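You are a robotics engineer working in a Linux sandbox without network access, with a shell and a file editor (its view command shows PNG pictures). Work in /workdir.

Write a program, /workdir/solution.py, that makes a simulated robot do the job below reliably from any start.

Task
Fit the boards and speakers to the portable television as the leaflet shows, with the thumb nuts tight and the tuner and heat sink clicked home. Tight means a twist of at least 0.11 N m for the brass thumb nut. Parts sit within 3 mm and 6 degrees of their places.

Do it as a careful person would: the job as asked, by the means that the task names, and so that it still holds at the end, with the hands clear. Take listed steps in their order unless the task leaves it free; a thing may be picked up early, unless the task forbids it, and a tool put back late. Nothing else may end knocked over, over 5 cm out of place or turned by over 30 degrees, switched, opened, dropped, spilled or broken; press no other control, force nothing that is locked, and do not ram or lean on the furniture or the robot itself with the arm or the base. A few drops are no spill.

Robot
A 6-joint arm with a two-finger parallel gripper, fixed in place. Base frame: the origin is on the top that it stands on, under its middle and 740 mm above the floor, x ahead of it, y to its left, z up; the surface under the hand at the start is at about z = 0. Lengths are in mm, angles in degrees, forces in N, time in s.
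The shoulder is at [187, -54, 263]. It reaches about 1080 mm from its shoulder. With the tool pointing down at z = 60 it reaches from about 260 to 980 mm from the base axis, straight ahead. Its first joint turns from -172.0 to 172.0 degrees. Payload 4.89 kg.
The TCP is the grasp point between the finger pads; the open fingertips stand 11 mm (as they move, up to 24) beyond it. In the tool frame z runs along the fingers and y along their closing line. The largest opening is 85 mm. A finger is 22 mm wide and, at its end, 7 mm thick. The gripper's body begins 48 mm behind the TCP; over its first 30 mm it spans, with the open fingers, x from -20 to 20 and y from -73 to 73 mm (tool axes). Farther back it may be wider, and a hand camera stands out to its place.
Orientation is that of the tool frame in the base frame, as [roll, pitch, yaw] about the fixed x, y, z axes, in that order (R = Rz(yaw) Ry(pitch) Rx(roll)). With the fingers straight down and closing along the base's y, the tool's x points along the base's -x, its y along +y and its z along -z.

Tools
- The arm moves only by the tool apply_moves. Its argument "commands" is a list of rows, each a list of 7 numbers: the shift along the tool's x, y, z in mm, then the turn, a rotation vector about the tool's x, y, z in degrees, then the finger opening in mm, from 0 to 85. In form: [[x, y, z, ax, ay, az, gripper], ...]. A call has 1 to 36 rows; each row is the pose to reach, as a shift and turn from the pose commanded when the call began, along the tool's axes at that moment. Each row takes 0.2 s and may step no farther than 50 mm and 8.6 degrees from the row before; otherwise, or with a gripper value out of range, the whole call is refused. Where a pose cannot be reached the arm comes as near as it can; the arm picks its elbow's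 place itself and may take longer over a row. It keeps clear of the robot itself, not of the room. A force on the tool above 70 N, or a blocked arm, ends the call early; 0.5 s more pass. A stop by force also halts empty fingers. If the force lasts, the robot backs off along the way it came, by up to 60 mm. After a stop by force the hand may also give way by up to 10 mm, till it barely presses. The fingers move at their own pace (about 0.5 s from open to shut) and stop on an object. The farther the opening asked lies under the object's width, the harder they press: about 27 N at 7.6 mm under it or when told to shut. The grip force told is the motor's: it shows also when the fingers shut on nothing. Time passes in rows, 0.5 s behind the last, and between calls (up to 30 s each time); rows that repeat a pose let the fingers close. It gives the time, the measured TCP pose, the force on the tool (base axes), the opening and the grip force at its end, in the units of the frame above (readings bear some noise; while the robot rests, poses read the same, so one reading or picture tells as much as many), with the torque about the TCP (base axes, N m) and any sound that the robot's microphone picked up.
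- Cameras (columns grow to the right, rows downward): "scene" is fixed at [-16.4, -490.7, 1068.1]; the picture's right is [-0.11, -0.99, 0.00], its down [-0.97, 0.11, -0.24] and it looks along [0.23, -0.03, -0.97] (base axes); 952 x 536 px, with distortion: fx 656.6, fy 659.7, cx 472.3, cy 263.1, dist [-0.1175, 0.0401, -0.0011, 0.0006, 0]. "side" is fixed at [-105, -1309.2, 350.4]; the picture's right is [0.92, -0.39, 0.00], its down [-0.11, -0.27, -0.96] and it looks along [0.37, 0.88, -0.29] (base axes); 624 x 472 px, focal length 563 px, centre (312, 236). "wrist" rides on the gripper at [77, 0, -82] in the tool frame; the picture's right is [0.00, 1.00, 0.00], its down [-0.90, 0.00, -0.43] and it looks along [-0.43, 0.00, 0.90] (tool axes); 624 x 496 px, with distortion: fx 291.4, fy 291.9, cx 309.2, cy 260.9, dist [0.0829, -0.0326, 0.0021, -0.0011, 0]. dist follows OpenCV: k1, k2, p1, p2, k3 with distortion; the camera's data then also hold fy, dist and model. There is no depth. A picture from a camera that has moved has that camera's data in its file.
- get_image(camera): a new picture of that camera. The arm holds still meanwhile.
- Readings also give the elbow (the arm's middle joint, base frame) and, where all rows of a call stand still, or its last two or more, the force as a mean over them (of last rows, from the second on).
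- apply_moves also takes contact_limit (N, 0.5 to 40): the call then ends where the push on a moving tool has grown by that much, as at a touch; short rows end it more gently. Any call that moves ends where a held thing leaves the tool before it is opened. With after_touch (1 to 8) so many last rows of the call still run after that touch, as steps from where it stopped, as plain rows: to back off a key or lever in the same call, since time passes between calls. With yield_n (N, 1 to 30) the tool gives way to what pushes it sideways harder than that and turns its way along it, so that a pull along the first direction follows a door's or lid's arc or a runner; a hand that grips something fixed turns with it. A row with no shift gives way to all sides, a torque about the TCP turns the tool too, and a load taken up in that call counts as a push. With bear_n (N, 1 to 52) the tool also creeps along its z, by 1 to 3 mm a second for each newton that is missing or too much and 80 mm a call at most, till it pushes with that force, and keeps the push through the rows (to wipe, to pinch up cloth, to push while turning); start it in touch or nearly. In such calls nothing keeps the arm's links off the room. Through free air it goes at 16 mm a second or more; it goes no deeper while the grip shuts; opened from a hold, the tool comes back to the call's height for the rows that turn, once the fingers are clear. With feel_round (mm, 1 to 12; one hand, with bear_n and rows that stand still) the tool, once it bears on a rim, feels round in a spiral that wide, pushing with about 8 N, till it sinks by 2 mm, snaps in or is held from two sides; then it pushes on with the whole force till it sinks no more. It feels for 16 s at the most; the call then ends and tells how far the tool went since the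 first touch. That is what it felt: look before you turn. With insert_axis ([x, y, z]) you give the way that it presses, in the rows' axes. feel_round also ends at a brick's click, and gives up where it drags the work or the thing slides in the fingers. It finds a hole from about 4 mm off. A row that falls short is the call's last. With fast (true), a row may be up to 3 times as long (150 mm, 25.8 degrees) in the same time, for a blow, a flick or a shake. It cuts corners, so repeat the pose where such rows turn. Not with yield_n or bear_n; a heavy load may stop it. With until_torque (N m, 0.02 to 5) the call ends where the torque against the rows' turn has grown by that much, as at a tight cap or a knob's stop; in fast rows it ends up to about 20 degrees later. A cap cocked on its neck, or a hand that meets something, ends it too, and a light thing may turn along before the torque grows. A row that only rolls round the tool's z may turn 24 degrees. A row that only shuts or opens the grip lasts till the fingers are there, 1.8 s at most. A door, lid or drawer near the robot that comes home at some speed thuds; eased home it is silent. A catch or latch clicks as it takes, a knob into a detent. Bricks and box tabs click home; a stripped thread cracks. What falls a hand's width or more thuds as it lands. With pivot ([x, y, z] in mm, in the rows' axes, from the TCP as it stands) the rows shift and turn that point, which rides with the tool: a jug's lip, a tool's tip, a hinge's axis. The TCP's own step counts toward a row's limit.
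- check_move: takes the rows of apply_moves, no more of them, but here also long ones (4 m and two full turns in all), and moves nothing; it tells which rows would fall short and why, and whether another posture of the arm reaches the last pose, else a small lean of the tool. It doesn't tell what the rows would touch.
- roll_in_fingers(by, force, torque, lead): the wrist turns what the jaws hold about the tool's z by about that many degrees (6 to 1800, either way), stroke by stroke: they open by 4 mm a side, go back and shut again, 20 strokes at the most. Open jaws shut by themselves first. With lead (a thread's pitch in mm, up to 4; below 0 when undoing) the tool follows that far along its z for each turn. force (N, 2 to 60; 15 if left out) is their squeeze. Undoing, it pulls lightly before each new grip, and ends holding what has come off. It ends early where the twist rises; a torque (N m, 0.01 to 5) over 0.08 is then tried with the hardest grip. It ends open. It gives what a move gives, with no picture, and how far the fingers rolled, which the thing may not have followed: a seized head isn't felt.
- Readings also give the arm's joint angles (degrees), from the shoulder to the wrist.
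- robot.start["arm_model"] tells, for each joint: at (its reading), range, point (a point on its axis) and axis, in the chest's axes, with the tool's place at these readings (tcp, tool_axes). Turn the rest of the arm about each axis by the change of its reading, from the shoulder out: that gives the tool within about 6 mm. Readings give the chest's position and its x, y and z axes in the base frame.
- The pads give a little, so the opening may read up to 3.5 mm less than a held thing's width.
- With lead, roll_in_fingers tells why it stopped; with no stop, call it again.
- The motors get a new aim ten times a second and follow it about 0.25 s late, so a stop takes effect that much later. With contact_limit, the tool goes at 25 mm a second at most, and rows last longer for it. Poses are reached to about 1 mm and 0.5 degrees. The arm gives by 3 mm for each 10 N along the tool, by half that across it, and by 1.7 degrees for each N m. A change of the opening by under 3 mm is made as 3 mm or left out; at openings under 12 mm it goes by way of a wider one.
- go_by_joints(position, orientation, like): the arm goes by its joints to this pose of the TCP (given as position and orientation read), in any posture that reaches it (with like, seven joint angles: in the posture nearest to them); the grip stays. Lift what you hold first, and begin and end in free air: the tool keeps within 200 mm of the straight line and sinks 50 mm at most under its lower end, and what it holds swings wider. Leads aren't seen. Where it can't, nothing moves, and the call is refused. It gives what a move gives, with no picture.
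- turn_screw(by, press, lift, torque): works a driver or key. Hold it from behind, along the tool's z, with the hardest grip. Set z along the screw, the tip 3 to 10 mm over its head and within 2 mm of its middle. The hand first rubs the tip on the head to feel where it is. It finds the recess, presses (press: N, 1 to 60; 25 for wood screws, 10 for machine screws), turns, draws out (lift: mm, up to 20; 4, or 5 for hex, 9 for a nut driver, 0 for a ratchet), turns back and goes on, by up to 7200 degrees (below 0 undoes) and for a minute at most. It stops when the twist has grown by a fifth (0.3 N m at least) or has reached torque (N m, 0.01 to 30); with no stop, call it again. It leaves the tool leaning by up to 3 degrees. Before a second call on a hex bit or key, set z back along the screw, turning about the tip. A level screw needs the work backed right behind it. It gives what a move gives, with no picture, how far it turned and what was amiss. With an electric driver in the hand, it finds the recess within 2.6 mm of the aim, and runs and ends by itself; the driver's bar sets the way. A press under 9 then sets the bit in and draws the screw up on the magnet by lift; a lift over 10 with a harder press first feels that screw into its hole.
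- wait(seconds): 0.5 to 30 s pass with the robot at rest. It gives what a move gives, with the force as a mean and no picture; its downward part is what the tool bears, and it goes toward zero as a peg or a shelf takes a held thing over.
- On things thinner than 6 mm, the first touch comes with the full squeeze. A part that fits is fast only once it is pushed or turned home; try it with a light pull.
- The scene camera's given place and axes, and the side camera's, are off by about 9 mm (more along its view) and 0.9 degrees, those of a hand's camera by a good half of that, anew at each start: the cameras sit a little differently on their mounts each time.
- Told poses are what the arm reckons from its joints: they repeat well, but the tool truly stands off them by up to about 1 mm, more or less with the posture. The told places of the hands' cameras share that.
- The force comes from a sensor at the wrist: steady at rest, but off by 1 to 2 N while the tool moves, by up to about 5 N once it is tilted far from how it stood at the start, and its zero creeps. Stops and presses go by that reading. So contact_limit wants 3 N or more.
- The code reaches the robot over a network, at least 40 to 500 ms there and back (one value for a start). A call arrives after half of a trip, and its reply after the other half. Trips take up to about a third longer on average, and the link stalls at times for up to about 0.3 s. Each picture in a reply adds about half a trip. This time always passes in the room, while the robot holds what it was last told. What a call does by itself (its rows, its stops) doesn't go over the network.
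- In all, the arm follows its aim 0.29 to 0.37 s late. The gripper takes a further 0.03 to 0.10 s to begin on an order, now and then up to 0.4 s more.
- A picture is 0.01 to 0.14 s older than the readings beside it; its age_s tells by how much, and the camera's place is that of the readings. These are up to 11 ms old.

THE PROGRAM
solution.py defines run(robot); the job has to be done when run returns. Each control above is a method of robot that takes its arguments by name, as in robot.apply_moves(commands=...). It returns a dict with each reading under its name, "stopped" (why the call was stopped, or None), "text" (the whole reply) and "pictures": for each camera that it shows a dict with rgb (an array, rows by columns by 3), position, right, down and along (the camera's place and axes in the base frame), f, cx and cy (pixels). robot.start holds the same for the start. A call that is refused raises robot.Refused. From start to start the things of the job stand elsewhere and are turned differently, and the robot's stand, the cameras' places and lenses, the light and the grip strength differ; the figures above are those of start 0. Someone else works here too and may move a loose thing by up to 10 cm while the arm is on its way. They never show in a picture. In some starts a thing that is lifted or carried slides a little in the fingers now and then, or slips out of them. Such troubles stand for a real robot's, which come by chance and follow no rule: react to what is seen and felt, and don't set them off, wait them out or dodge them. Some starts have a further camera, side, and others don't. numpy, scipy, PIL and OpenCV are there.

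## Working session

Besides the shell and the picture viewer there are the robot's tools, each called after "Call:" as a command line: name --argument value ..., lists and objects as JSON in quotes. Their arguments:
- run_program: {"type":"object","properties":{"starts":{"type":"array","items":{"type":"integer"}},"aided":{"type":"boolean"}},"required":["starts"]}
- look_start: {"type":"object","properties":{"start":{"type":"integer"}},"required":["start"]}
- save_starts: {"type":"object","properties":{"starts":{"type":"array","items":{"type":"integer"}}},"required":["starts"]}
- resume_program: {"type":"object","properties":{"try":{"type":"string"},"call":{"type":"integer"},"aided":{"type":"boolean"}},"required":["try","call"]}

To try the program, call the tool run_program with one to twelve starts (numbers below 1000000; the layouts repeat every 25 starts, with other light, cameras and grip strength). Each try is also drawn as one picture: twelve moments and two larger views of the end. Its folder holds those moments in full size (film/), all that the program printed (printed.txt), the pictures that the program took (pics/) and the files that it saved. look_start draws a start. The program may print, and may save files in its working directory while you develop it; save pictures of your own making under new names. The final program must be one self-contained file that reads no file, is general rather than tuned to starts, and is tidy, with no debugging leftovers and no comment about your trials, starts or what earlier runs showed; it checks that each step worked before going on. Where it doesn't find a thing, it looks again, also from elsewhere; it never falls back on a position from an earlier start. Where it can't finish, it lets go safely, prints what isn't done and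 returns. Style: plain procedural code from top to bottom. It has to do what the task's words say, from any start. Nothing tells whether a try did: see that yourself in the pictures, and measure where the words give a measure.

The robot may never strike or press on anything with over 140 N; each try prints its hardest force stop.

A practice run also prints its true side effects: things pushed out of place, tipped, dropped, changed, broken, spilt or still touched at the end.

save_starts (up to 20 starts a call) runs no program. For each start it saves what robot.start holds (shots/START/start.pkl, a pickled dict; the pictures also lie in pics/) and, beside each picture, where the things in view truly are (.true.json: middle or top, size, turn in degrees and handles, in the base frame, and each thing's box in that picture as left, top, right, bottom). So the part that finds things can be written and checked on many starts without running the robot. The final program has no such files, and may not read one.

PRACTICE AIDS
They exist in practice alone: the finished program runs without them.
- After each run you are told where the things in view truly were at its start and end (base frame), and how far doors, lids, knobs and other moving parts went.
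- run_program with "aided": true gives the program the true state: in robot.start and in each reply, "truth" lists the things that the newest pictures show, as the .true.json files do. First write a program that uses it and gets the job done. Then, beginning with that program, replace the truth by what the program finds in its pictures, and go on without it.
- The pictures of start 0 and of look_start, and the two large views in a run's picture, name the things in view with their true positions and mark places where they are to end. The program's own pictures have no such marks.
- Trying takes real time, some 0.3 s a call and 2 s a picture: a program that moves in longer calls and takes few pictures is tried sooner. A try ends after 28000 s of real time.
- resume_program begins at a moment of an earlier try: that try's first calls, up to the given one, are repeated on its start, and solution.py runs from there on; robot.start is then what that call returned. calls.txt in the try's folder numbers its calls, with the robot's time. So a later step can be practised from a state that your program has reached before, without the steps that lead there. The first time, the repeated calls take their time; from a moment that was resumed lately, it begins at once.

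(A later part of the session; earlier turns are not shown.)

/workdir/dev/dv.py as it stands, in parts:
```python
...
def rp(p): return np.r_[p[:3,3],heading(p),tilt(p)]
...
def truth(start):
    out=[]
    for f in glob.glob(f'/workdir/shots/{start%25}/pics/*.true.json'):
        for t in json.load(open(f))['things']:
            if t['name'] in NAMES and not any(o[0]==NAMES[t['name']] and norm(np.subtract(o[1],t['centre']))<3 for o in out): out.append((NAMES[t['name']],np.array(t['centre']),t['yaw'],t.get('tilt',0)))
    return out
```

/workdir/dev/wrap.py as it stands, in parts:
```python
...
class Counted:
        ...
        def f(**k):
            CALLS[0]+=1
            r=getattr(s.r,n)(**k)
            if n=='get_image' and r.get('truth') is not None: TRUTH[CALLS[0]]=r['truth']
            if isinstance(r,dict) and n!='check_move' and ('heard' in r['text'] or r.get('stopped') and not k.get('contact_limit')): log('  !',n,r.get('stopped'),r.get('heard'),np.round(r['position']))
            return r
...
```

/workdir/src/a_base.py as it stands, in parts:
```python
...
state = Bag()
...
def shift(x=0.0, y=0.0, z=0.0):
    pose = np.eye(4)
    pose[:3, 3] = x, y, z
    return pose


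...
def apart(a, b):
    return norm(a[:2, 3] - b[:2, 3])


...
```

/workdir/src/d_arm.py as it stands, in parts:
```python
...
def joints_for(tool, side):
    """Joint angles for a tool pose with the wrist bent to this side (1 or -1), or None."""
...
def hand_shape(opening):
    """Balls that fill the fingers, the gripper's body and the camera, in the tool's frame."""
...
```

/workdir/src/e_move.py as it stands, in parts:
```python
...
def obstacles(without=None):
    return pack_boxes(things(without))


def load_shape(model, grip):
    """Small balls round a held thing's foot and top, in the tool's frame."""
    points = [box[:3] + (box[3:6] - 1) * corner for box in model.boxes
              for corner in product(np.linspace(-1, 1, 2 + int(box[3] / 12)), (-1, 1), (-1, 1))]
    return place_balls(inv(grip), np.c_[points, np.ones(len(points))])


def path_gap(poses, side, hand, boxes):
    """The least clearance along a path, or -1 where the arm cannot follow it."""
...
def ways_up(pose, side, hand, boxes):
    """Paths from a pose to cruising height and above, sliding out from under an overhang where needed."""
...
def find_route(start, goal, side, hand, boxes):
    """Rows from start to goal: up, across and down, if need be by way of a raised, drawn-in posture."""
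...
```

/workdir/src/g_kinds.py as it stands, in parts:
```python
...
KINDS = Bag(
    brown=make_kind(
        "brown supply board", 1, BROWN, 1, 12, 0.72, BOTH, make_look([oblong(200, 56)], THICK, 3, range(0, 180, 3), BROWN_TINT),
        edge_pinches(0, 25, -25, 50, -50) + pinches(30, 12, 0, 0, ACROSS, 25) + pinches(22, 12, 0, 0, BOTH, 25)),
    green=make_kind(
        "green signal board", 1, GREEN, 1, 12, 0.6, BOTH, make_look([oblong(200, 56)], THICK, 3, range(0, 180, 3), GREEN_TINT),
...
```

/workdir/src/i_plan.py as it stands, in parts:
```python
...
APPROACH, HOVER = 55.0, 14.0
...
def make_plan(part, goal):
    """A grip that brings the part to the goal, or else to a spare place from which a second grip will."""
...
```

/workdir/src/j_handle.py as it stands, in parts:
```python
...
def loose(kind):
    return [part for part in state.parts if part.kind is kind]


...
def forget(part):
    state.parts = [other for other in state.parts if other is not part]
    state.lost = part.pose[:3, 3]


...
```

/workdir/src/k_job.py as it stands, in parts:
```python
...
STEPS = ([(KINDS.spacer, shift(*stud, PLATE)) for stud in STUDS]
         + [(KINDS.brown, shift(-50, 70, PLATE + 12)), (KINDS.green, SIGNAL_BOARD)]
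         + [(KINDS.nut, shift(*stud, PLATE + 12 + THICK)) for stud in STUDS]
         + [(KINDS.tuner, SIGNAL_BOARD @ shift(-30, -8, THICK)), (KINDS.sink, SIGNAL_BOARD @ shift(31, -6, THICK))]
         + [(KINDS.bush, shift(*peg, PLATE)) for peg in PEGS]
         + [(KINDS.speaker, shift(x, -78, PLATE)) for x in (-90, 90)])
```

```bash
cd /workdir && cat src/j_handle.py src/k_job.py dev/wrap.py dev/m5.py dev/dv.py mk.sh
```

```text
# ---------------------------------------------------------------- searching and picking up

BENCH_SPOTS = [(-370, 150), (-370, -80), (0, -240), (330, -200), (330, 130)]
MORE_SPOTS = [(0, 140), (200, 140), (-200, 140), (330, 260), (-370, 290), (450, -40), (280, -40), (450, -260), (200, -260),
              (-200, -260), (-450, -240), (-480, 30)]


def loose(kind):
    return [part for part in state.parts if part.kind is kind]


def survey(spots, distance, wanted=None):
    """Look at spots of the bench, the nearest first, till a part of the wanted kind shows."""
    points = [carry(state.tv, (x, y, 0)) for x, y in spots]
    while points and not (wanted and loose(wanted)):
        points.sort(key=lambda point: norm(point[:2] - state.tool[:2, 3]))
        view = look_at(points.pop(0), distance)
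        if view:
            take_stock(view)
            log("survey", {n: len(loose(k)) for n, k in vars(KINDS).items() if loose(k)})


def search(kind):
    """Look for a part round where one was lost, then over the whole bench."""
    if state.lost is not None:
        survey([carry(inv(state.tv), state.lost)[:2]], 300, kind)
    survey(BENCH_SPOTS, 380, kind)
    survey(MORE_SPOTS, 280, kind)


def forget(part):
    state.parts = [other for other in state.parts if other is not part]
    state.lost = part.pose[:3, 3]


def holding():
    return state.held is not None and abs(state.reply["opening"] - state.held.width) < 4.5


def lower(goal, limit, step=2.0):
    """Go straight to a tool pose till the push reaches the limit. Returns how far above it the tool stopped."""
    start = state.aim
    if not follow(line(start, goal, step) + [goal], contact_limit=limit):
        way = goal[:3, 3] - start[:3, 3]
        state.aim = blend(start, goal, np.clip((state.tool[:3, 3] - start[:3, 3]) @ way / (way @ way + 1e-9), 0, 1))
    log("lower", state.tool[:3, 3] - goal[:3, 3], state.reply["contact_force"], (state.reply["stopped"] or "")[:30], state.reply.get("heard"))
    return state.tool[2, 3] - goal[2, 3]


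def let_go(opening):
    """Open the fingers and draw them up and away."""
    set_fingers(min(opening, 85))
    state.held = None
    follow(line(state.aim, shift(0, 0, 12) @ state.aim @ shift(0, 0, -12), 12) + line(shift(0, 0, 12) @ state.aim @ shift(0, 0, -12), shift(0, 0, 45) @ state.aim @ shift(0, 0, -12), 25))


def look_closely(part, near):
    """Look at a part from close above. Returns its new entry in the list, or None, and the view."""
    view = look_at(part.pose[:3, 3], 190 + 0.7 * part.kind.radius, near)
    if view is None:
        return part, None
    forget(part)
    known = list(state.parts)
    take_stock(view)
    seen = [new for new in loose(part.kind) if not any(new is old for old in known) and apart(new.pose, part.pose) < 25]
    return (seen[0] if seen else None), view


def pick_up(part, goal):
    """Look at the part, grip it and check the grip. Returns the plan, or None where that did not work."""
    kind = part.kind
    plan = make_plan(part, goal)
    part, above = look_closely(part, plan and plan.pick.joints)
    plan = part and make_plan(part, goal)
    if not plan:
        log("no plan" if part else "not seen", kind.name)
        if part:
            part.trouble += 1
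        return None
    grip = inv(part.pose) @ plan.pick.pose
    log("look", kind.name, rp(part.pose), part.support, "grip", plan.grip.cost, plan.grip.width, "cost", plan.cost, plan.pick.side, plan.place.side, plan.goal is goal)
    if not travel(plan.pick.pose @ shift(0, 0, -APPROACH), plan.pick.side, plan.grip.opening):
        log("no way", state.reply["stopped"])
        part.trouble += 1
        return None
    view, others = snap(), things(part)[1:]
    pose, support = fit(kind.model, part.pose, [view], kind.slack / 2, others=others)
    log("hover", rp(pose), support)
    if support < 0.75 * kind.clear or apart(pose, part.pose) > 4:
        forget(part)
        return None
    part.pose = fit(kind.model, pose, [view, above] if above else [view], kind.slack / 2 + [0, 0, 1, 0, 0, 0], (2, 1.5), others)[0]
    tool = part.pose @ grip
    go_straight(tool @ shift(0, 0, -30), 25)
    if lower(tool, 6, 5) < 2.5:
        state.held = Bag(kind=kind, grip=inv(part.pose) @ state.tool, width=plan.grip.width)
        set_fingers(plan.grip.width - 9)
        pose, support = fit(kind.model, part.pose, [snap()], kind.slack * [0.4, 0.4, 0.1, 0.1, 0.2, 0.4], others=others)
        log("grip", state.reply["opening"], state.reply["finger_force"], state.reply["contact_force"], to_row(inv(part.pose) @ pose), support)
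        forget(part)
        if holding() and support > 0.5 * kind.clear:
            state.held.grip, state.held.support = inv(pose) @ state.tool, support
            return plan
    forget(part)
    let_go(plan.grip.opening)
    return None


# ---------------------------------------------------------------- setting parts in place

def measure_hold(view):
    """Find how the held part sits in the fingers now."""
    held = state.held
    pose, frame = state.tool @ inv(held.grip), state.tool @ shift(0, 0, 18)
    fits = [fit(held.kind.model, pose, [view], [0.5, 0.4, 0.5, 0.5, 1, 0.5 * (len(held.kind.spins) < 3)], frame=frame)]
    log("hand", to_row(inv(frame) @ fits[0][0] @ inv(pose) @ frame), fits[0][1], state.reply["opening"])
    return fits[0][0]


def aim_at(goal, view, pose):
    """The goal as this view of the television has it."""
    others = state.fixtures[2:] + [(state.held.kind.model, pose)]
    tv, support = fit(TV, state.tv, [view], [1, 1, 1, 0.1, 0.1, 0.15], (3, 2, 1.5), [o for o in others if o[0] is not TV], goal)
    log("tv", to_row(inv(goal) @ tv @ inv(state.tv) @ goal), support)
    return tv @ inv(state.tv) @ goal if support > 0.4 else goal


def set_on(plan):
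    """Carry the held part over its goal and slide it on. Returns how far above the goal it came to bear, or None."""
    held, kind = state.held, state.held.kind
    goal = plan.goal @ kind.spins[plan.place.number]
    if not travel(shift(0, 0, kind.entry + HOVER) @ goal @ held.grip, plan.place.side):
        log("carry failed", state.reply["stopped"], state.reply["opening"], state.reply.get("heard"), rp(state.tool))
        return None
    for attempt in range(4):
        view = snap()
        if not holding():
            return None
        pose = measure_hold(view)
        held.grip = inv(pose) @ state.tool
        tool = aim_at(goal, view, pose) @ held.grip
        go_straight(shift(0, 0, kind.entry + 3) @ tool, 6)
        left = lower(shift(0, 0, -0.5) @ tool, 6) - 0.5
        if not holding():
            return None
        if left < {"brass thumb nut": 8.3, "tuner": 3.4, "heat sink": 3.4}.get(kind.name, 3):
            return left
        log("BLOCKED", left)
        go_straight(shift(0, 0, kind.entry + 5) @ tool, 6)
    return None


def click_home():
    """Push the held part down till it snaps in. Returns whether it did."""
    lower(shift(0, 0, -12) @ state.aim, 22, 0.6)
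    snapped = "snap" in state.reply["text"] or "click" in state.reply["text"]
    go_straight(shift(0, 0, 0.3 * max(state.reply["contact_force"][2], 0)) @ state.aim)
    return snapped


def tighten(goal):
    """Run the nut on the stud down with the wrist and tighten it. Returns whether the twist was reached."""
    boxes, hand = obstacles(), hand_shape(30)
    options = []
    for side in (1, -1):
        tools = [shift(0, 0, 5.5) @ goal @ spin @ KINDS.nut.grips[0].pose for spin in KINDS.nut.spins]
        joints = [joints_for(tool, side) for tool in tools]
        free = {round(j[5]): clearance(j, hand, boxes, 3) > 2 for j in joints if j is not None}
        for tool, j in zip(tools, joints):
            if j is not None and free[round(j[5])]:
                room = min([abs(roll - j[5]) for roll in free if not free[roll]] + [172 - abs(j[5]), 125])
                options.append((effort(j, state.joints) - room / 3, len(options), tool, side, room))
    for _, _, tool, side, room in sorted(options)[:3]:
        if travel(shift(0, 0, 20) @ tool, side, 28) and lower(tool, 6, 5) < 2:
            break
    else:
        return False
    log("thread", side, room, state.joints)
    for _ in range(3):
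        note(state.robot.roll_in_fingers(by=1440, force=15, torque=0.15, lead=0.8))
        state.aim, state.grip = state.tool, 28
        log("rolled", state.reply.get("fingers rolled"), state.reply["stopped"], state.reply.get("heard"), state.tool[2, 3] - tool[2, 3], state.joints[5])
        if "torque" in (state.reply["stopped"] or ""):
            break
    tight = "torque" in (state.reply["stopped"] or "")
    let_go(28)
    return tight


def seated(kind, goal):
    """Whether a picture shows the part at its goal."""
    others = [thing for thing in state.fixtures[2:]]
    view = snap()
    pose, support = best_of(fit(kind.model, shift(0, 0, z) @ goal, [view], [0.3, 0.3, 2, 1, 1, 0.5], others=others) for z in (0, 3))
    log("seat", to_row(inv(goal) @ pose), support)
    return support > 0.6 * kind.clear and pose[2, 3] - goal[2, 3] < 2.2


def fit_part(kind, goal):
    """Fetch a part of this kind and fit it at the goal. Returns whether that worked."""
    for _ in range(8):
        if not loose(kind):
            search(kind)
        if not loose(kind):
            return False
        plan = pick_up(min(loose(kind), key=lambda part: 1000 * part.trouble + apart(part.pose, goal)), goal)
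        if plan is None:
            continue
        left = set_on(plan)
        if left is None:
            if holding():
                return False
            state.held, state.lost = None, state.tool[:3, 3]
            log("SLIP")
            survey([carry(inv(state.tv), state.lost)[:2]], 300)
            continue
        done = click_home() if kind in (KINDS.tuner, KINDS.sink) else True
        let_go(plan.grip.release)
        if kind is KINDS.nut:
            done = tighten(goal)
        done = seated(kind, goal) and done
        state.fixtures.append((kind.model, goal))
        return done
    return False


# ---------------------------------------------------------------- the job

SIGNAL_BOARD = shift(50, -2, PLATE + 12)
STEPS = ([(KINDS.spacer, shift(*stud, PLATE)) for stud in STUDS]
         + [(KINDS.brown, shift(-50, 70, PLATE + 12)), (KINDS.green, SIGNAL_BOARD)]
         + [(KINDS.nut, shift(*stud, PLATE + 12 + THICK)) for stud in STUDS]
         + [(KINDS.tuner, SIGNAL_BOARD @ shift(-30, -8, THICK)), (KINDS.sink, SIGNAL_BOARD @ shift(31, -6, THICK))]
         + [(KINDS.bush, shift(*peg, PLATE)) for peg in PEGS]
         + [(KINDS.speaker, shift(x, -78, PLATE)) for x in (-90, 90)])


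import pickle, time, os
np.set_printoptions(suppress=True, linewidth=220, precision=2)
def rp(p): return np.r_[p[:3,3],heading(p),tilt(p)]
def log(*a): print(f"[{CALLS[0]} {state.reply['t']:.0f}]",*[round(float(x),2) if isinstance(x,(float,np.floating)) else x for x in a],file=open('log.txt','a'))
CALLS=[0];TRUTH={}
class Counted:
    def __init__(s,r): s.r=r;s.start=r.start;s.Refused=r.Refused
    def __getattr__(s,n):
        def f(**k):
            CALLS[0]+=1
            r=getattr(s.r,n)(**k)
            if n=='get_image' and r.get('truth') is not None: TRUTH[CALLS[0]]=r['truth']
            if isinstance(r,dict) and n!='check_move' and ('heard' in r['text'] or r.get('stopped') and not k.get('contact_limit')): log('  !',n,r.get('stopped'),r.get('heard'),np.round(r['position']))
            return r
        return f
def keep(tag):
    d={k:v for k,v in vars(state).items() if k not in('robot','reply')}
    pickle.dump((d,CALLS[0]),open(f'state_{tag}.pkl','wb'));log('KEPT',tag)
def restore(robot,path):
    d,CALLS[0]=pickle.load(open(path,'rb'));vars(state).update(d);state.robot=robot;note(robot.start)
    for p in state.parts: p.kind=[k for k in vars(KINDS).values() if k.name==p.kind.name][0]

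_snap=snap;VIEWS=[]
def snap():
    v=_snap();v.call=CALLS[0];VIEWS.append(dict(call=CALLS[0],told=v.told,tool=state.tool,opening=state.reply['opening'],mount=state.mount));return v
def dump():
    pickle.dump((VIEWS,{k:v for k,v in vars(state).items() if k in('tv','mount','white','fixtures')}),open('views.pkl','wb'));pickle.dump(TRUTH,open('truth.pkl','wb'))
def job(robot,first=0):
    for n,(kind,place) in list(enumerate(STEPS))[first:]:
        keep(n)
        if not fit_part(kind,state.tv@place): print('FAILED',n,kind.name);return
    print('ALL DONE')
def run(robot):
    robot=Counted(robot);begin(robot)
    try:
        if not find_tv() or not calibrate(): print('NO TV');return
        find_leaflet();survey(BENCH_SPOTS,380);job(robot)
    except Exception:
        import traceback;t=traceback.format_exc();log(t);print('CRASH',t.splitlines()[-1])
    finally: dump()
import sys,glob,json,pickle,os
sys.path.insert(0,'/workdir/dev')
exec(''.join(open(f).read() for f in sorted(glob.glob('/workdir/src/[a-x]_*.py'))))
np.set_printoptions(suppress=True,linewidth=200,precision=2)
def told(c):
    T=np.eye(4);T[:3,:3]=Rotation.from_matrix(np.array([c['right'],c['down'],c['along']]).T).as_matrix();T[:3,3]=c['position'];return T
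def oldviews(run):
    X,_=pickle.load(open('/workdir/dev/cal0.pkl','rb'));vs=[]
    for o in pickle.load(open(f'/workdir/runs/{run}/out.pkl','rb')):
        v=make_view(o['c'],told(o['c'])@to_pose(X));v.raw=told(o['c']);v.r=o['r']
        T=np.eye(4);T[:3,:3]=Rotation.from_euler('xyz',o['r']['orientation'],degrees=True).as_matrix();T[:3,3]=o['r']['position'];v.screens=[(hand_model(o['r']['opening']),T)];vs.append(v)
    return vs
def show(view,items,zoom=3,pad=12,size=None,gain=1):
    pts=[edges_seen(m,p,view) for m,p in items];allp=np.concatenate([p[1] for p in pts])
    if not len(allp): return np.zeros((size or 50,size or 50,3),np.uint8)
    lo=allp.min(0)-pad;hi=allp.max(0)+pad
    if size: zoom=size/max(hi-lo);mid=(lo+hi)/2;lo=mid-size/zoom/2;dim=(size,size)
    else: dim=tuple(((hi-lo)*zoom).astype(int))
    M=np.array([[zoom,0,-lo[0]*zoom],[0,zoom,-lo[1]*zoom]])
    im=cv2.warpAffine(np.clip(255*(view.rgb[:,:,::-1]/255)**(1/gain),0,255).astype(np.uint8),M,dim,flags=cv2.INTER_CUBIC)
    for q in allp: cv2.circle(im,tuple(np.round((q-lo)*zoom*16).astype(int)),16,(255,0,255),-1,cv2.LINE_AA,4)
    return im
def sheet(ims,cols,name='a'):
    h=max(i.shape[0] for i in ims);w=max(i.shape[1] for i in ims)
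    out=np.zeros((h*((len(ims)+cols-1)//cols),w*cols,3),np.uint8)
    for k,i in enumerate(ims): out[k//cols*h:k//cols*h+i.shape[0],k%cols*w:k%cols*w+i.shape[1]]=i
    cv2.imwrite(f'/workdir/pics/{name}.png',out)
def rp(p): return np.r_[p[:3,3],heading(p),tilt(p)]
def measure_rect(views,pose,L,Wd,x,y,z,sign,kind=None,zs=0.01):
    kind=kind or oblong;v=np.array([L,Wd,x,y,z],float)
    for reach in (4,3,2,1.5,1.5):
        m=make_model([mark(kind(*v[:4]),v[4],sign)],1.5);A=[];b=[]
        for view in views:
            s,px,n=edges_seen(m,pose,view)
            if not len(s): continue
            o,c=find_edges(view,px,n,m.sign[s],reach);P=m.points[s];J=[]
            for d in (np.c_[(P[:,0]-v[2])/v[0],0*P[:,:2]],np.c_[0*P[:,0],(P[:,1]-v[3])/v[1],0*P[:,0]],[1,0,0],[0,1,0],[0,0,1]):
                J.append(((project(view,carry(pose,P+.01*np.array(d)))-px)*n).sum(1)/.01)
            w=np.sqrt(c/(1+(o/reach*2)**2)**2);A.append(np.transpose(J)*w[:,None]);b.append(o*w)
        if not A: return None
        A=np.concatenate(A);b=np.concatenate(b);v+=np.linalg.solve(A.T@A+np.diag([.01,.01,.01,.01,1/zs**2]),A.T@b)
    return v
log=print
def loadrun(run):
    d=glob.glob(f'/workdir/runs/{run}')[0];V,S=pickle.load(open(d+'/views.pkl','rb'));vars(state).update(S);state.parts=[];state.held=None
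    fs=[f for f in sorted(glob.glob(d+'/pics/*_wrist.png')) if not f.endswith('000_wrist.png')];vs=[]
    assert len(fs)==len(V),(len(fs),len(V))
    for f,o in zip(fs,V):
        c=json.load(open(f[:-3]+'json'));c['rgb']=cv2.imread(f)[:,:,::-1]
        v=make_view(c,o['told']@S['mount'],[(hand_model(o['opening']),o['tool'])]);v.told=o['told'];v.tool=o['tool'];v.call=o['call'];v.file=f;vs.append(v)
    return vs
NAMES={'white spacer':'spacer','blue bush':'bush','brass thumb nut':'nut','brown supply board':'brown','green signal board':'green','silver tuner':'tuner','black heat sink':'sink','slim speaker':'speaker'}
def truth(start):
    out=[]
    for f in glob.glob(f'/workdir/shots/{start%25}/pics/*.true.json'):
        for t in json.load(open(f))['things']:
            if t['name'] in NAMES and not any(o[0]==NAMES[t['name']] and norm(np.subtract(o[1],t['centre']))<3 for o in out): out.append((NAMES[t['name']],np.array(t['centre']),t['yaw'],t.get('tilt',0)))
    return out
#!/bin/bash
cd /workdir; cat src/[a-x]_*.py dev/wrap.py dev/$1.py > solution.py; python3 -m pyflakes solution.py 2>/dev/null; python3 -c "import solution"
```

```bash
cd /workdir && ls runs | tail -20; ls runs/017_start202; cat runs/017_start202/log.txt
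```

```text
013_start119
013_start121
014_start104
015_start110
015_start111
015_start112
015_start114
015_start119
015_start121
016_start102
016_start103
016_start109
016_start118
016_start122
016_start136
016_start146
017_start200
017_start202
017_start204
017_start214
calls.txt
film
film.png
log.txt
pics
printed.txt
solution.py
state_0.pkl
state_1.pkl
state_2.pkl
state_3.pkl
state_4.pkl
state_5.pkl
state_6.pkl
state_7.pkl
truth.pkl
views.pkl
[4 4] tv -20 [np.float64(0.46), np.float64(0.86), np.float64(0.19), np.float64(0.2)]
[7 11] cal [ 318.5  -390.93    3.76  -90.17    0.43] 0.8
[10 16] cal [ 316.7  -391.39    2.73  -90.22    0.5 ] 0.74
[13 20] cal [ 316.08 -389.4     3.52  -90.17    0.59] 0.84
[16 25] cal [ 317.87 -389.01    3.56  -90.17    0.46] 0.76
[16 25] calibrated [ 317.21 -390.13    0.    -90.1     0.  ] [ 3.58 -1.55  3.42 -0.02 -0.45 -0.29] 0.77 [-0.   -0.01]
[19 28] leaflet 0.97
[22 32] survey {'bush': 2, 'spacer': 1}
[25 38] survey {'tuner': 1, 'nut': 3, 'bush': 3, 'spacer': 4}
[28 46] survey {'speaker': 1, 'tuner': 1, 'sink': 1, 'nut': 4, 'bush': 3, 'spacer': 4}
[31 56] survey {'brown': 1, 'green': 1, 'speaker': 2, 'tuner': 1, 'sink': 1, 'nut': 4, 'bush': 3, 'spacer': 4}
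[34 64] survey {'brown': 1, 'green': 1, 'speaker': 2, 'tuner': 1, 'sink': 1, 'nut': 4, 'bush': 3, 'spacer': 4}
[34 64] KEPT 0
[37 74] look white spacer [ 207.29 -608.45    0.      0.      0.  ] 0.93 grip 0.0 13 cost 8.43 1 1 True
[40 80] hover [ 207.55 -608.58    0.      0.      0.  ] 0.95
[42 84] lower [-0.24 -0.12  0.37] [0.1, -0.2, 0.2]  None
[44 85] grip 12.9 24.0 [0.6, -0.2, 0.4] [-0.34 -0.12  0.    0.    0.    0.  ] 0.82
[47 92] hand [ 0.02 -0.06  0.04 -0.01  0.06 -0.  ] 0.73 12.9
[47 92] tv [ 0.3  -0.26  0.01  0.01  0.   -0.02] 0.89
[49 98] lower [ 0.23 -0.16 -0.1 ] [0.5, -0.2, 0.8]  None
[52 101] seat [-0.12  0.06 -0.35 -0.09 -0.27 -0.  ] 0.88
[52 101] KEPT 1
[55 105] look white spacer [ 182.17 -643.26    0.      0.      0.  ] 0.81 grip 0.0 13 cost 7.86 1 1 True
[58 110] hover [ 182.07 -643.43    0.      0.      0.  ] 0.94
[60 115] lower [ 0.34 -0.3  -0.32] [0.4, -0.6, 0.3]  None
[62 116] grip 12.9 23.7 [0.3, -0.5, 0.2] [0.25 0.36 0.   0.   0.   0.  ] 0.78
[65 120] hand [ 0.05 -0.09  0.02 -0.   -0.08  0.  ] 0.67 12.9
[65 120] tv [-0.15  0.17 -0.16 -0.02  0.    0.  ] 0.87
[67 126] lower [ 0.3  -0.08  0.58] [0.3, 0.1, 2.8]  None
[70 129] seat [-0.08  0.01  1.83 -0.01 -0.18 -0.  ] 0.65
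[70 129] KEPT 2
[73 134] look white spacer [  19.82 -583.55    0.      0.      0.  ] 0.89 grip 0.0 13 cost 8.46 1 1 True
[76 139] hover [  19.94 -583.69    0.      0.      0.  ] 0.92
[78 144] lower [-0.07 -0.16  0.41] [0.6, -0.3, 0.3]  None
[80 145] grip 12.9 25.5 [0.5, -0.2, 0.5] [0.16 0.34 0.   0.   0.   0.  ] 0.73
[83 150] hand [-0.04 -0.02 -0.03 -0.01  0.01 -0.  ] 0.5 12.9
[83 150] tv [-0.06 -0.23 -0.22  0.01  0.01  0.01] 0.63
[85 156] lower [-0.07 -0.62  0.96] [0.7, -0.1, 1.3]  None
[88 159] seat [ 0.15  0.    1.06 -0.06  0.31 -0.  ] 0.79
[88 159] KEPT 3
[91 163] look white spacer [ 172.1  -712.14    0.      0.      0.  ] 0.88 grip 0.0 13 cost 7.94 1 1 True
[94 168] hover [ 172.38 -711.77    0.      0.      0.  ] 0.97
[96 172] lower [-0.42  0.26 -0.06] [0.3, -0.1, 0.3]  None
[98 173] grip 12.2 22.6 [-0.2, -0.2, 0.1] [ 0.04 -0.46  0.    0.    0.    0.  ] 0.83
[101 179] hand [ 0.07  0.04  0.08 -0.    0.07  0.  ] 0.58 12.2
[101 179] tv [-0.4  -0.16 -0.12  0.01 -0.01 -0.03] 0.87
[103 185] lower [-0.07  0.04  1.03] [0.4, -0.3, 0.2]  None
[106 188] seat [ 0.09  0.13  0.23 -0.29  0.17 -0.  ] 0.48
[106 188] KEPT 4
[109 192] look brown supply board [ 282.23 -130.02   15.23   -0.07    0.29] 0.9 grip 15.0 56 cost 19.56 1 1 True
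[112 200] hover [ 282.47 -129.99   15.63   -0.09    0.2 ] 0.88
[114 204] lower [ 0.09 -0.27  0.42] [0.6, -0.3, 0.4]  None
[116 206] grip 55.9 30.7 [0.7, -0.5, 0.3] [-0.26  0.1   0.13 -0.05 -0.14 -0.02] 0.83
[119 211] hand [ 0.01  0.07 -0.12 -0.03  0.03  0.04] 0.76 55.9
[119 211] tv [-0.15 -0.36 -0.48 -0.   -0.    0.01] 0.87
[121 216] lower [0.33 0.05 0.7 ] [0.1, 0.0, 2.1]  None
[124 219] seat [-0.27 -0.26 -0.38 -0.16 -0.04 -0.06] 0.76
[124 219] KEPT 5
[130 231] look green signal board [335.95  33.15  10.45  69.82  16.55] 0.91 grip 40.0 17.5 cost 46.85 -1 -1 True
[133 238] hover [336.02  32.68  10.52  69.84  17.5 ] 0.86
[135 243] lower [-0.58  0.44  1.47] [0.1, 0.2, 0.4] stopped in row 7: the force on None
[137 244] grip 17.9 25.5 [0.1, 0.1, 11.4] [ 0.01 -0.19 -0.08 -0.08 -0.01 -0.15] 0.79
[140 252] hand [-0.05  0.13 -0.18 -0.18 -0.1  -0.08] 0.87 17.9
[140 252] tv [-0.18 -0.07 -0.1   0.01  0.02  0.02] 0.64
[142 256] lower [0.45 0.16 0.4 ] [-0.1, -0.7, -0.7]  None
[145 259] seat [ 0.29  0.49 -0.22  0.05 -0.03 -0.1 ] 0.89
[145 259] KEPT 6
[148 263] look brass thumb nut [ 297.89 -629.61    0.      0.      0.  ] 0.89 grip 10.0 20 cost 13.33 -1 -1 True
[151 269] hover [ 297.35 -629.98    0.      0.      0.  ] 0.88
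[153 273] lower [0.07 0.1  0.37] [0.3, -0.4, 0.0]  None
[155 275] grip 20.1 24.5 [0.4, -0.6, -0.3] [ 0.7  -0.18  0.    0.    0.    0.  ] 0.77
[158 280] hand [ 0.05  0.05  0.07 -0.    0.16 -0.  ] 0.81 20.1
[158 280] tv [-0.03  0.5  -0.44  0.    0.   -0.  ] 0.83
[160 284] lower [0.48 0.03 5.28] [0.4, 0.1, 0.1] stopped in row 6: the force on None
[165 292] lower [ 0.65 -0.14  0.23] [0.2, -0.2, -0.2]  None
[165 292] thread -1 125 [-56.6  33.  105.5 -41.4 -89.8  33.7]
[166 354] rolled 1020.0 None None -2.47 153.8
[167 414] rolled 900.0 None None -5.27 153.8
[168 414]   ! roll_in_fingers the twist at the wrist rose to the torque asked for None [ 387. -252.   77.]
[168 448] rolled 267.0 the twist at the wrist rose to the torque asked for None -6.47 34.8
[171 452] seat [-0.07 -0.05  0.98  0.07 -0.22 -0.  ] 0.71
[171 452] KEPT 7
[177 464] look brass thumb nut [ 388.59 -679.95    0.      0.      0.  ] 0.9 grip 0.0 20 cost 2.8 1 1 True
[180 469] hover [ 388.86 -679.86    0.      0.      0.  ] 0.9
[182 473] lower [ 0.41 -0.33 -0.18] [0.3, -0.3, 0.6]  None
[184 474] grip 19.4 23.6 [-0.3, -0.4, 0.4] [ 0.02 -0.04  0.    0.    0.    0.  ] 0.73
[185 474] carry failed None 19.4 None [ 389.   -680.     30.1    14.8   179.72]
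```

View /workdir/start0/pics/000_side.png

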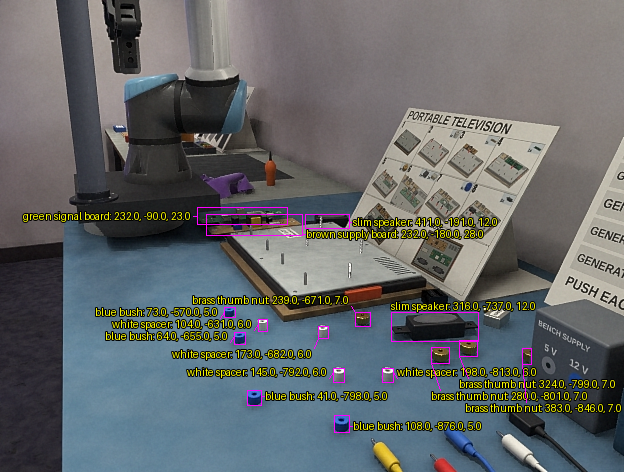

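```bash
cd /workdir && git add -A src dev/*.py mk.sh >/dev/null 2>&1; git commit -qm draft; tail -3 runs/017_start202/calls.txt | cut -c1-600; tail -4 runs/017_start200/log.txt; tail -2 runs/017_start200/calls.txt | cut -c1-400; tail -4 runs/017_start214/log.txt; tail -2 runs/017_start214/calls.txt | cut -c1-400; cat runs/017_start204/log.txt | tail -32
```

```text
183 474.2 s apply_moves
184 474.4 s get_image
185 474.9 s check_move
[40 82] hover [ 103.6  -631.46    0.      0.      0.  ] 0.95
[42 86] lower [0.44 0.55 0.57] [0.2, 0.1, -0.2]  None
[44 88] grip 12.1 27.4 [0.4, 0.3, 0.2] [-0.1   0.64  0.    0.    0.    0.  ] 0.7
[44 88] carry failed None 12.1 None [ 104.1  -631.1    27.1    29.9   179.64]
43 87.7 s apply_moves
44 87.9 s get_image
[65 125] hover [ 411.69 -269.73    0.      0.      0.  ] 0.91
[67 130] lower [0.08 0.02 0.33] [0.2, -0.4, 0.2]  None
[69 131] grip 12.3 24.6 [0.1, -0.7, 0.3] [ 0.02 -0.22  0.    0.    0.    0.  ] 0.88
[70 131] carry failed None 12.3 None [ 411.7  -269.5    27.2    29.9   179.59]
69 131.3 s get_image
70 131.8 s check_move
[44 88] grip 12.5 21.0 [0.2, 0.1, 0.2] [ 0.54 -0.93  0.    0.    0.    0.  ] 0.74
[47 94] hand [-0.21 -0.01 -0.17  0.01  0.08 -0.  ] 0.7 12.5
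[47 94] tv [-0.22 -0.79  0.06 -0.    0.01  0.02] 0.84
[49 99] lower [ 0.04 -0.31 -0.1 ] [0.1, 0.9, -0.1]  None
[52 102] seat [ 0.06  0.06  1.15 -0.15  0.15 -0.  ] 0.83
[52 102] KEPT 1
[55 107] look white spacer [  27.18 -401.44    0.      0.      0.  ] 0.95 grip 10.0 13 cost 16.97 1 1 True
[58 113] hover [  27.61 -401.71    0.      0.      0.  ] 0.95
[60 117] lower [ 0.53 -0.16 -0.14] [-0.5, 0.0, 0.5]  None
[62 118] grip 12.5 24.8 [-0.4, 0.1, 0.6] [-0.37  0.38  0.    0.    0.    0.  ] 0.64
[65 124] hand [ 0.38 -0.04  0.3  -0.02 -0.05  0.  ] 0.67 12.5
[65 124] tv [-0.24 -0.47 -0.29  0.01 -0.    0.  ] 0.84
[67 130] lower [0.21 0.1  0.43] [0.2, 0.6, 0.0]  None
[70 132] seat [-0.05 -0.04 -1.08  0.08 -0.13 -0.  ] 0.84
[70 132] KEPT 2
[74 137] look white spacer [  56.28 -540.85    0.      0.      0.  ] 0.92 grip 0.0 13 cost 8.43 1 1 True
[77 142] hover [  56.33 -540.24    0.      0.      0.  ] 0.96
[79 146] lower [-0.1  -0.2   0.09] [-0.5, 0.6, 0.3]  None
[81 147] grip 12.9 21.2 [-0.5, 0.8, 0.4] [ 0.28 -0.4   0.    0.    0.    0.  ] 0.77
[84 152] hand [-0.03  0.11 -0.03  0.   -0.13  0.  ] 0.73 12.9
[84 152] tv [ 0.58 -0.24  0.07  0.02  0.02 -0.01] 0.67
[86 158] lower [-0.06 -0.42  0.2 ] [0.5, 1.2, -0.2]  None
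[89 161] seat [ 0.17 -0.13 -1.83  0.24  0.37  0.  ] 0.79
[89 161] KEPT 3
[92 165] look white spacer [  70.03 -635.22    0.      0.      0.  ] 0.92 grip 0.0 13 cost 8.06 1 1 True
[95 170] hover [  70.69 -635.08    0.      0.      0.  ] 0.95
[97 174] lower [ 0.66 -0.32 -0.21] [0.2, 0.6, -0.1]  None
[99 175] grip 12.5 21.3 [-0.1, 0.7, 0.3] [ 0.57 -0.17  0.    0.    0.    0.  ] 0.62
[102 181] hand [ 0.06 -0.28  0.06 -0.02  0.    0.  ] 0.67 12.5
[102 181] tv [-1.06 -0.33 -0.08  0.02 -0.04 -0.05] 0.81
[104 186] lower [ 0.45 -0.18  0.85] [0.4, 1.1, 1.1]  None
[107 189] seat [ 0.02  0.01  0.01 -0.03  0.03  0.  ] 0.23bash: git: command not found
```

```bash
cd /workdir/dev && cat > v1.py <<'E'
from dv import *
for run,n,kind,goalk in (('017_start202',7,'nut',7),('017_start200',0,'spacer',0),('017_start214',1,'spacer',1)):
    d=f'/workdir/runs/{run}'
    import glob
    n=max(int(f.split('_')[-1][:-4]) for f in glob.glob(d+'/state_*.pkl'))
    S,_=pickle.load(open(d+f'/state_{n}.pkl','rb'));vars(state).update(S)
    for p in state.parts: p.kind=[k for k in vars(KINDS).values() if k.name==p.kind.name][0]
    V,_=pickle.load(open(d+'/views.pkl','rb'));tool=V[-1]['tool']
    kind=STEPS[n][0];goal=state.tv@STEPS[n][1]
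    part=min(loose(kind),key=lambda p:apart(p.pose,tool))
    print(run,n,rp(tool),rp(part.pose),joints_for(tool,1),joints_for(tool,-1))
    state.joints=joints_for(tool,1)
    plan=make_plan(part,goal);print(plan.pick.joints,plan.place.joints)
    forget(part)
    pose=shift(*tool[:2,3]);grip=inv(pose)@tool
    hand=np.r_[hand_shape(V[-1]['opening']),hand_shape(plan.grip.width-9),load_shape(kind.model,grip)]
    boxes=obstacles()
    print('ups',len(ways_up(tool,1,hand,boxes)), [round(path_gap([shift(0,0,z)@tool],1,hand,boxes),1) for z in (0,10,20,40,80)])
    g=shift(0,0,kind.entry+HOVER)@goal@kind.spins[plan.place.number]@grip
    print('downs',len(ways_up(g,1,hand,boxes)),joints_for(g,1))
    r=find_route(tool,g,1,hand,boxes)
    if r:
        for p in r: print(rp(p),joints_for(p,1))
E
python3 v1.py
```

```text
017_start202 7 [ 389.   -680.     30.1    14.8   179.72] [ 389.47 -679.35    0.      0.      0.  ] [-74.42  52.86  76.35 129.42  89.8   90.78] None
[-74.31  52.86  76.21 129.07  90.    90.69] [-66.97  27.43 117.3  144.73  90.    53.13]
ups 5 [np.float64(-0.0), np.float64(30.0), np.float64(42.7), np.float64(76.2), np.float64(138.6)]
downs 5 [ -66.84   24.56  116.64  141.23   90.28 -141.53]
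[ 389.   -680.     70.1    14.8   179.72] [-74.42  49.49  75.95 125.64  89.8   90.78]
[ 389.   -680.    110.1    14.8   179.72] [-74.42  46.43  74.97 121.6   89.8   90.78]
[ 389.   -680.    110.1    14.8   179.72] [-74.42  46.43  74.97 121.6   89.8   90.78]
[ 390.25 -672.63  110.54   22.8   179.73] [-74.17  45.67  76.35 122.21  89.82  83.03]
[ 391.42 -665.17  110.94   30.79  179.75] [-73.92  44.91  77.73 122.83  89.83  75.29]
[ 392.5  -657.62  111.32   38.79  179.76] [-73.67  44.15  79.11 123.44  89.85  67.55]
[ 393.5  -649.99  111.68   46.79  179.78] [-73.41  43.39  80.49 124.06  89.87  59.8 ]
[ 394.41 -642.28  112.     54.78  179.79] [-73.16  42.63  81.87 124.67  89.88  52.06]
[ 395.23 -634.49  112.29   62.78  179.8 ] [-72.91  41.87  83.25 125.29  89.9   44.31]
[ 395.96 -626.63  112.56   70.78  179.82] [-72.65  41.11  84.63 125.9   89.91  36.57]
[ 396.61 -618.68  112.79   78.77  179.83] [-72.4   40.35  86.01 126.52  89.93  28.83]
[ 397.16 -610.66  113.     86.77  179.84] [-72.15  39.59  87.39 127.13  89.95  21.08]
[ 397.63 -602.57  113.17   94.77  179.85] [-71.9   38.83  88.77 127.75  89.96  13.34]
[ 398.   -594.41  113.32  102.76  179.86] [-71.64  38.07  90.15 128.36  89.98   5.6 ]
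[ 398.28 -586.18  113.44  110.76  179.87] [-71.39  37.31  91.53 128.97  89.99  -2.15]
[ 398.47 -577.88  113.52  118.76  179.87] [-71.14  36.55  92.91 129.59  90.01  -9.89]
[ 398.57 -569.51  113.57  126.75  179.87] [-70.88  35.79  94.29 130.2   90.03 -17.64]
[ 398.57 -561.08  113.6   134.75  179.88] [-70.63  35.03  95.67 130.82  90.04 -25.38]
[ 398.48 -552.59  113.59  142.75  179.87] [-70.38  34.27  97.05 131.43  90.06 -33.12]
[ 398.3  -544.04  113.55  150.74  179.87] [-70.12  33.51  98.43 132.05  90.07 -40.87]
[ 398.02 -535.43  113.48  158.74  179.87] [-69.87  32.75  99.81 132.66  90.09 -48.61]
[ 397.64 -526.76  113.37  166.74  179.86] [-69.62  31.99 101.2  133.28  90.11 -56.35]
[ 397.17 -518.04  113.24  174.73  179.85] [-69.37  31.23 102.58 133.89  90.12 -64.1 ]
[ 396.61 -509.27  113.07 -177.27  179.84] [-69.11  30.47 103.96 134.51  90.14 -71.84]
[ 395.95 -500.44  112.87 -169.27  179.83] [-68.86  29.71 105.34 135.12  90.15 -79.59]
[ 395.19 -491.57  112.64 -161.28  179.82] [-68.61  28.95 106.72 135.74  90.17 -87.33]
[ 394.33 -482.65  112.38 -153.28  179.8 ] [-68.35  28.19 108.1  136.35  90.19 -95.07]
[ 393.38 -473.69  112.08 -145.28  179.79] [ -68.1    27.43  109.48  136.97   90.2  -102.82]
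[ 392.32 -464.68  111.75 -137.29  179.78] [ -67.85   26.67  110.86  137.58   90.22 -110.56]
[ 391.18 -455.63  111.39 -129.29  179.76] [ -67.6    25.91  112.24  138.2    90.23 -118.3 ]
[ 389.93 -446.54  110.99 -121.29  179.75] [ -67.34   25.15  113.62  138.81   90.25 -126.05]
[ 388.59 -437.42  110.56 -113.3   179.73] [ -67.09   24.39  115.    139.43   90.27 -133.79]
[ 387.14 -428.26  110.1  -105.3   179.72] [ -66.84   23.63  116.38  140.04   90.28 -141.53]
[ 387.14 -428.26  110.1  -105.3   179.72] [ -66.84   23.63  116.38  140.04   90.28 -141.53]
[ 387.14 -428.26  102.1  -105.3   179.72] [ -66.84   24.56  116.64  141.23   90.28 -141.53]
[ 387.14 -428.26  102.1  -105.3   179.72] [ -66.84   24.56  116.64  141.23   90.28 -141.53]
017_start200 0 [ 104.1  -631.1    27.1    29.9   179.64] [ 103.43 -631.98    0.      0.      0.  ] [-98.23  41.52 101.09 142.28  89.89  51.87] [ -98.23   62.54   56.53  -61.27  -89.89 -128.13]
[-98.23  41.58 101.19 142.77  90.    51.77] [-66.5   18.98 138.51 157.49  90.    23.5 ]
ups 5 [np.float64(0.0), np.float64(21.2), np.float64(36.6), np.float64(50.0), np.float64(67.0)]
downs 1 None
017_start214 1 [ 411.7  -269.5    27.2    29.9   179.59] [ 411.27 -269.12    0.      0.      0.  ] [-54.92  27.47 133.94 161.8   90.14  95.18] [-54.92  41.61 100.86 -37.14 -90.14 -84.82]
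[-55.02  27.48 133.8  161.28  90.    94.98] [ -3.2   17.46 141.41 158.87  90.    86.88]
ups 5 [np.float64(-0.0), np.float64(22.5), np.float64(39.8), np.float64(93.7), np.float64(168.4)]
downs 5 [  -3.11   10.13  139.88  149.62   90.13 -122.93]
[ 411.7  -269.5    67.2    29.9   179.59] [-54.92  20.57 133.45 154.41  90.14  95.18]
[ 411.7  -269.5   107.2    29.9   179.59] [-54.92  14.18 132.22 146.8   90.14  95.18]
[ 411.7  -269.5   107.2    29.9   179.59] [-54.92  14.18 132.22 146.8   90.14  95.18]
[ 417.81 -258.8   107.25   37.84  179.61] [-53.4   14.02 132.44 146.83  90.14  88.76]
[ 423.6  -247.96  107.3    45.78  179.63] [-51.87  13.86 132.65 146.86  90.14  82.35]
[ 429.07 -237.    107.34   53.72  179.65] [-50.35  13.7  132.87 146.89  90.14  75.93]
[ 434.21 -225.93  107.38   61.65  179.67] [-48.83  13.54 133.08 146.92  90.14  69.52]
[ 439.02 -214.74  107.42   69.59  179.69] [-47.3   13.38 133.3  146.95  90.14  63.1 ]
[ 443.51 -203.47  107.45   77.53  179.71] [-45.78  13.22 133.51 146.98  90.14  56.69]
[ 447.66 -192.1   107.48   85.47  179.73] [-44.25  13.05 133.73 147.01  90.14  50.27]
[ 451.48 -180.66  107.51   93.41  179.75] [-42.73  12.89 133.94 147.04  90.14  43.86]
[ 454.96 -169.15  107.53  101.35  179.77] [-41.21  12.73 134.16 147.07  90.14  37.44]
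[ 458.11 -157.59  107.56  109.29  179.79] [-39.68  12.57 134.37 147.1   90.14  31.03]
[ 460.92 -145.97  107.58  117.23  179.81] [-38.16  12.41 134.59 147.13  90.13  24.61]
[ 463.4  -134.32  107.59  125.17  179.82] [-36.64  12.25 134.8  147.16  90.13  18.2 ]
[ 465.54 -122.64  107.61  133.1   179.84] [-35.11  12.09 135.02 147.19  90.13  11.78]
[ 467.35 -110.94  107.62  141.04  179.85] [-33.59  11.92 135.23 147.22  90.13   5.37]
[468.82 -99.24 107.62 148.98 179.86] [-32.06  11.76 135.45 147.25  90.13  -1.05]
[469.95 -87.53 107.63 156.92 179.86] [-30.54  11.6  135.66 147.28  90.13  -7.46]
[470.76 -75.83 107.63 164.86 179.87] [-29.02  11.44 135.87 147.31  90.13 -13.88]
[471.23 -64.15 107.63 172.8  179.86] [-27.49  11.28 136.09 147.34  90.13 -20.29]
[ 471.37  -52.5   107.62 -179.26  179.86] [-25.97  11.12 136.3  147.38  90.13 -26.71]
[ 471.18  -40.89  107.62 -171.33  179.85] [-24.45  10.96 136.52 147.41  90.13 -33.12]
[ 470.67  -29.33  107.61 -163.39  179.84] [-22.92  10.79 136.73 147.44  90.13 -39.54]
[ 469.83  -17.82  107.59 -155.45  179.82] [-21.4   10.63 136.95 147.47  90.13 -45.95]
[ 468.67   -6.38  107.58 -147.51  179.81] [-19.87  10.47 137.16 147.5   90.13 -52.37]
[ 467.19    4.99  107.56 -139.57  179.79] [-18.35  10.31 137.38 147.53  90.13 -58.78]
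[ 465.4    16.28  107.54 -131.63  179.77] [-16.83  10.15 137.59 147.56  90.13 -65.2 ]
[ 463.29   27.47  107.51 -123.69  179.75] [-15.3    9.99 137.81 147.59  90.13 -71.61]
[ 460.88   38.56  107.48 -115.75  179.73] [-13.78   9.83 138.02 147.62  90.13 -78.03]
[ 458.16   49.54  107.45 -107.81  179.71] [-12.26   9.66 138.24 147.65  90.13 -84.44]
[455.15  60.41 107.42 -99.88 179.69] [-10.73   9.5  138.45 147.68  90.13 -90.86]
[451.83  71.15 107.38 -91.94 179.67] [ -9.21   9.34 138.67 147.71  90.13 -97.27]
[448.23  81.76 107.34 -84.   179.65] [  -7.68    9.18  138.88  147.74   90.13 -103.69]
[444.34  92.22 107.3  -76.06 179.63] [  -6.16    9.02  139.1   147.77   90.13 -110.1 ]
[440.16 102.54 107.25 -68.12 179.61] [  -4.64    8.86  139.31  147.8    90.13 -116.52]
[435.71 112.7  107.2  -60.18 179.59] [  -3.11    8.7   139.53  147.83   90.13 -122.93]
[435.71 112.7  107.2  -60.18 179.59] [  -3.11    8.7   139.53  147.83   90.13 -122.93]
[435.71 112.7   99.2  -60.18 179.59] [  -3.11   10.13  139.88  149.62   90.13 -122.93]
[435.71 112.7   99.2  -60.18 179.59] [  -3.11   10.13  139.88  149.62   90.13 -122.93]
```

```bash
cd /workdir && mkdir -p bak && cp -r src bak/src_0216 && grep -n "hover\|look\|survey" runs/017_start214/log.txt | head -20; python3 - <<'E'
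import pickle
T=pickle.load(open('/workdir/runs/017_start202/truth.pkl','rb'))
k=sorted(T)[-8];print(k,T[k])
E
cat runs/017_start202/printed.txt | head; sed -n 1,200p runs/017_start202/calls.txt | sed -n 160,172p
```

```text
8:[22 33] survey {'bush': 3, 'spacer': 2}
9:[25 41] survey {'tuner': 1, 'sink': 1, 'nut': 2, 'bush': 4, 'spacer': 4}
10:[28 49] survey {'speaker': 1, 'tuner': 1, 'sink': 1, 'nut': 4, 'bush': 4, 'spacer': 4}
11:[31 59] survey {'brown': 1, 'green': 1, 'speaker': 2, 'tuner': 1, 'sink': 1, 'nut': 4, 'bush': 4, 'spacer': 4}
12:[35 68] survey {'brown': 1, 'green': 1, 'speaker': 2, 'tuner': 1, 'sink': 1, 'nut': 4, 'bush': 4, 'spacer': 4}
14:[38 80] look white spacer [ 464.98 -110.04    0.      0.      0.  ] 0.85 grip 0.0 13 cost 9.56 1 1 True
15:[41 86] hover [ 464.84 -109.61    0.      0.      0.  ] 0.95
23:[56 110] look white spacer [ 471.69 -204.52    0.      0.      0.  ] 0.91 grip 0.0 13 cost 8.73 1 1 True
24:[59 116] hover [ 471.95 -203.63    0.      0.      0.  ] 0.06
25:[62 120] look white spacer [ 411.35 -270.02    0.      0.      0.  ] 0.86 grip 0.0 13 cost 9.34 1 1 True
26:[65 125] hover [ 411.69 -269.73    0.      0.      0.  ] 0.91
148 [{'name': 'white spacer', 'centre': [387.0, -429.0, 40.0], 'size': [13.0, 13.0, 12.0], 'yaw': 124.0, 'tilt': 0, 'foot_top_z': [34.0, 46.0]}, {'name': 'blue bush', 'centre': [139.0, -574.0, 5.0], 'size': [15.0, 15.0, 10.0], 'yaw': 167.0, 'tilt': 0, 'foot_top_z': [0.0, 10.0]}, {'name': 'white spacer', 'centre': [387.0, -252.0, 40.0], 'size': [13.0, 13.0, 12.0], 'yaw': 99.0, 'tilt': 0, 'foot_top_z': [34.0, 46.0]}, {'name': 'blue bush', 'centre': [136.0, -803.0, 5.0], 'size': [15.0, 15.0, 10.0], 'yaw': 129.0, 'tilt': 0, 'foot_top_z': [0.0, 10.0]}, {'name': 'white spacer', 'centre': [315.0, -529.0, 40.0], 'size': [13.0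, 13.0, 12.0], 'yaw': 82.0, 'tilt': 0, 'foot_top_z': [34.0, 46.0]}, {'name': 'blue bush', 'centre': [243.0, -624.0, 5.0], 'size': [15.0, 15.0, 10.0], 'yaw': -122.0, 'tilt': 0, 'foot_top_z': [0.0, 10.0]}, {'name': 'white spacer', 'centre': [315.0, -352.0, 40.0], 'size': [13.0, 13.0, 12.0], 'yaw': -114.0, 'tilt': 0, 'foot_top_z': [34.0, 46.0]}, {'name': 'blue bush', 'centre': [44.0, -490.0, 5.0], 'size': [15.0, 15.0, 10.0], 'yaw': -89.0, 'tilt': 0, 'foot_top_z': [0.0, 10.0]}, {'name': 'slim speaker', 'centre': [453.0, -101.0, 12.0], 'size': [118.0, 34.0, 24.0], 'yaw': -107.0, 'tilt': 0, 'foot_top_z': [0.0, 24.0]}, {'name': 'slim speaker', 'centre': [493.0, -681.0, 12.0], 'size': [118.0, 34.0, 24.0], 'yaw': 174.0, 'tilt': 0, 'foot_top_z': [0.0, 24.0]}, {'name': 'brown supply board', 'centre': [387.0, -340.0, 58.0], 'size': [200.0, 56.0, 25.0], 'yaw': -90.0, 'tilt': 0, 'foot_top_z': [46.0, 71.0]}, {'name': 'green signal board', 'centre': [316.0, -441.0, 53.0], 'size': [200.0, 56.0, 15.0], 'yaw': -90.0, 'tilt': 0, 'foot_top_z': [46.0, 61.0]}, {'name': 'brass thumb nut', 'centre': [286.0, -706.0, 7.0], 'size': [20.0, 20.0, 14.0], 'yaw': 22.0, 'tilt': 0, 'foot_top_z': [0.0, 14.0]}, {'name': 'brass thumb nut', 'centre': [297.0, -630.0, 7.0], 'size': [20.0, 20.0, 14.0], 'yaw': 60.0, 'tilt': 0, 'foot_top_z': [0.0, 14.0]}, {'name': 'brass thumb nut', 'centre': [410.0, -740.0, 7.0], 'size': [20.0, 20.0, 14.0], 'yaw': 51.0, 'tilt': 0, 'foot_top_z': [0.0, 14.0]}, {'name': 'brass thumb nut', 'centre': [389.0, -680.0, 7.0], 'size': [20.0, 20.0, 14.0], 'yaw': 90.0, 'tilt': 0, 'foot_top_z': [0.0, 14.0]}]
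FAILED 7 brass thumb nut
160 283.5 s apply_moves
161 284.8 s apply_moves
162 286.5 s apply_moves
163 286.9 s check_move
164 290.4 s apply_moves
165 292.4 s apply_moves
166 354.0 s roll_in_fingers
167 413.9 s roll_in_fingers
168 448.3 s roll_in_fingers
169 450.1 s apply_moves
170 451.8 s apply_moves
171 452.1 s get_image
172 453.8 s check_move
```

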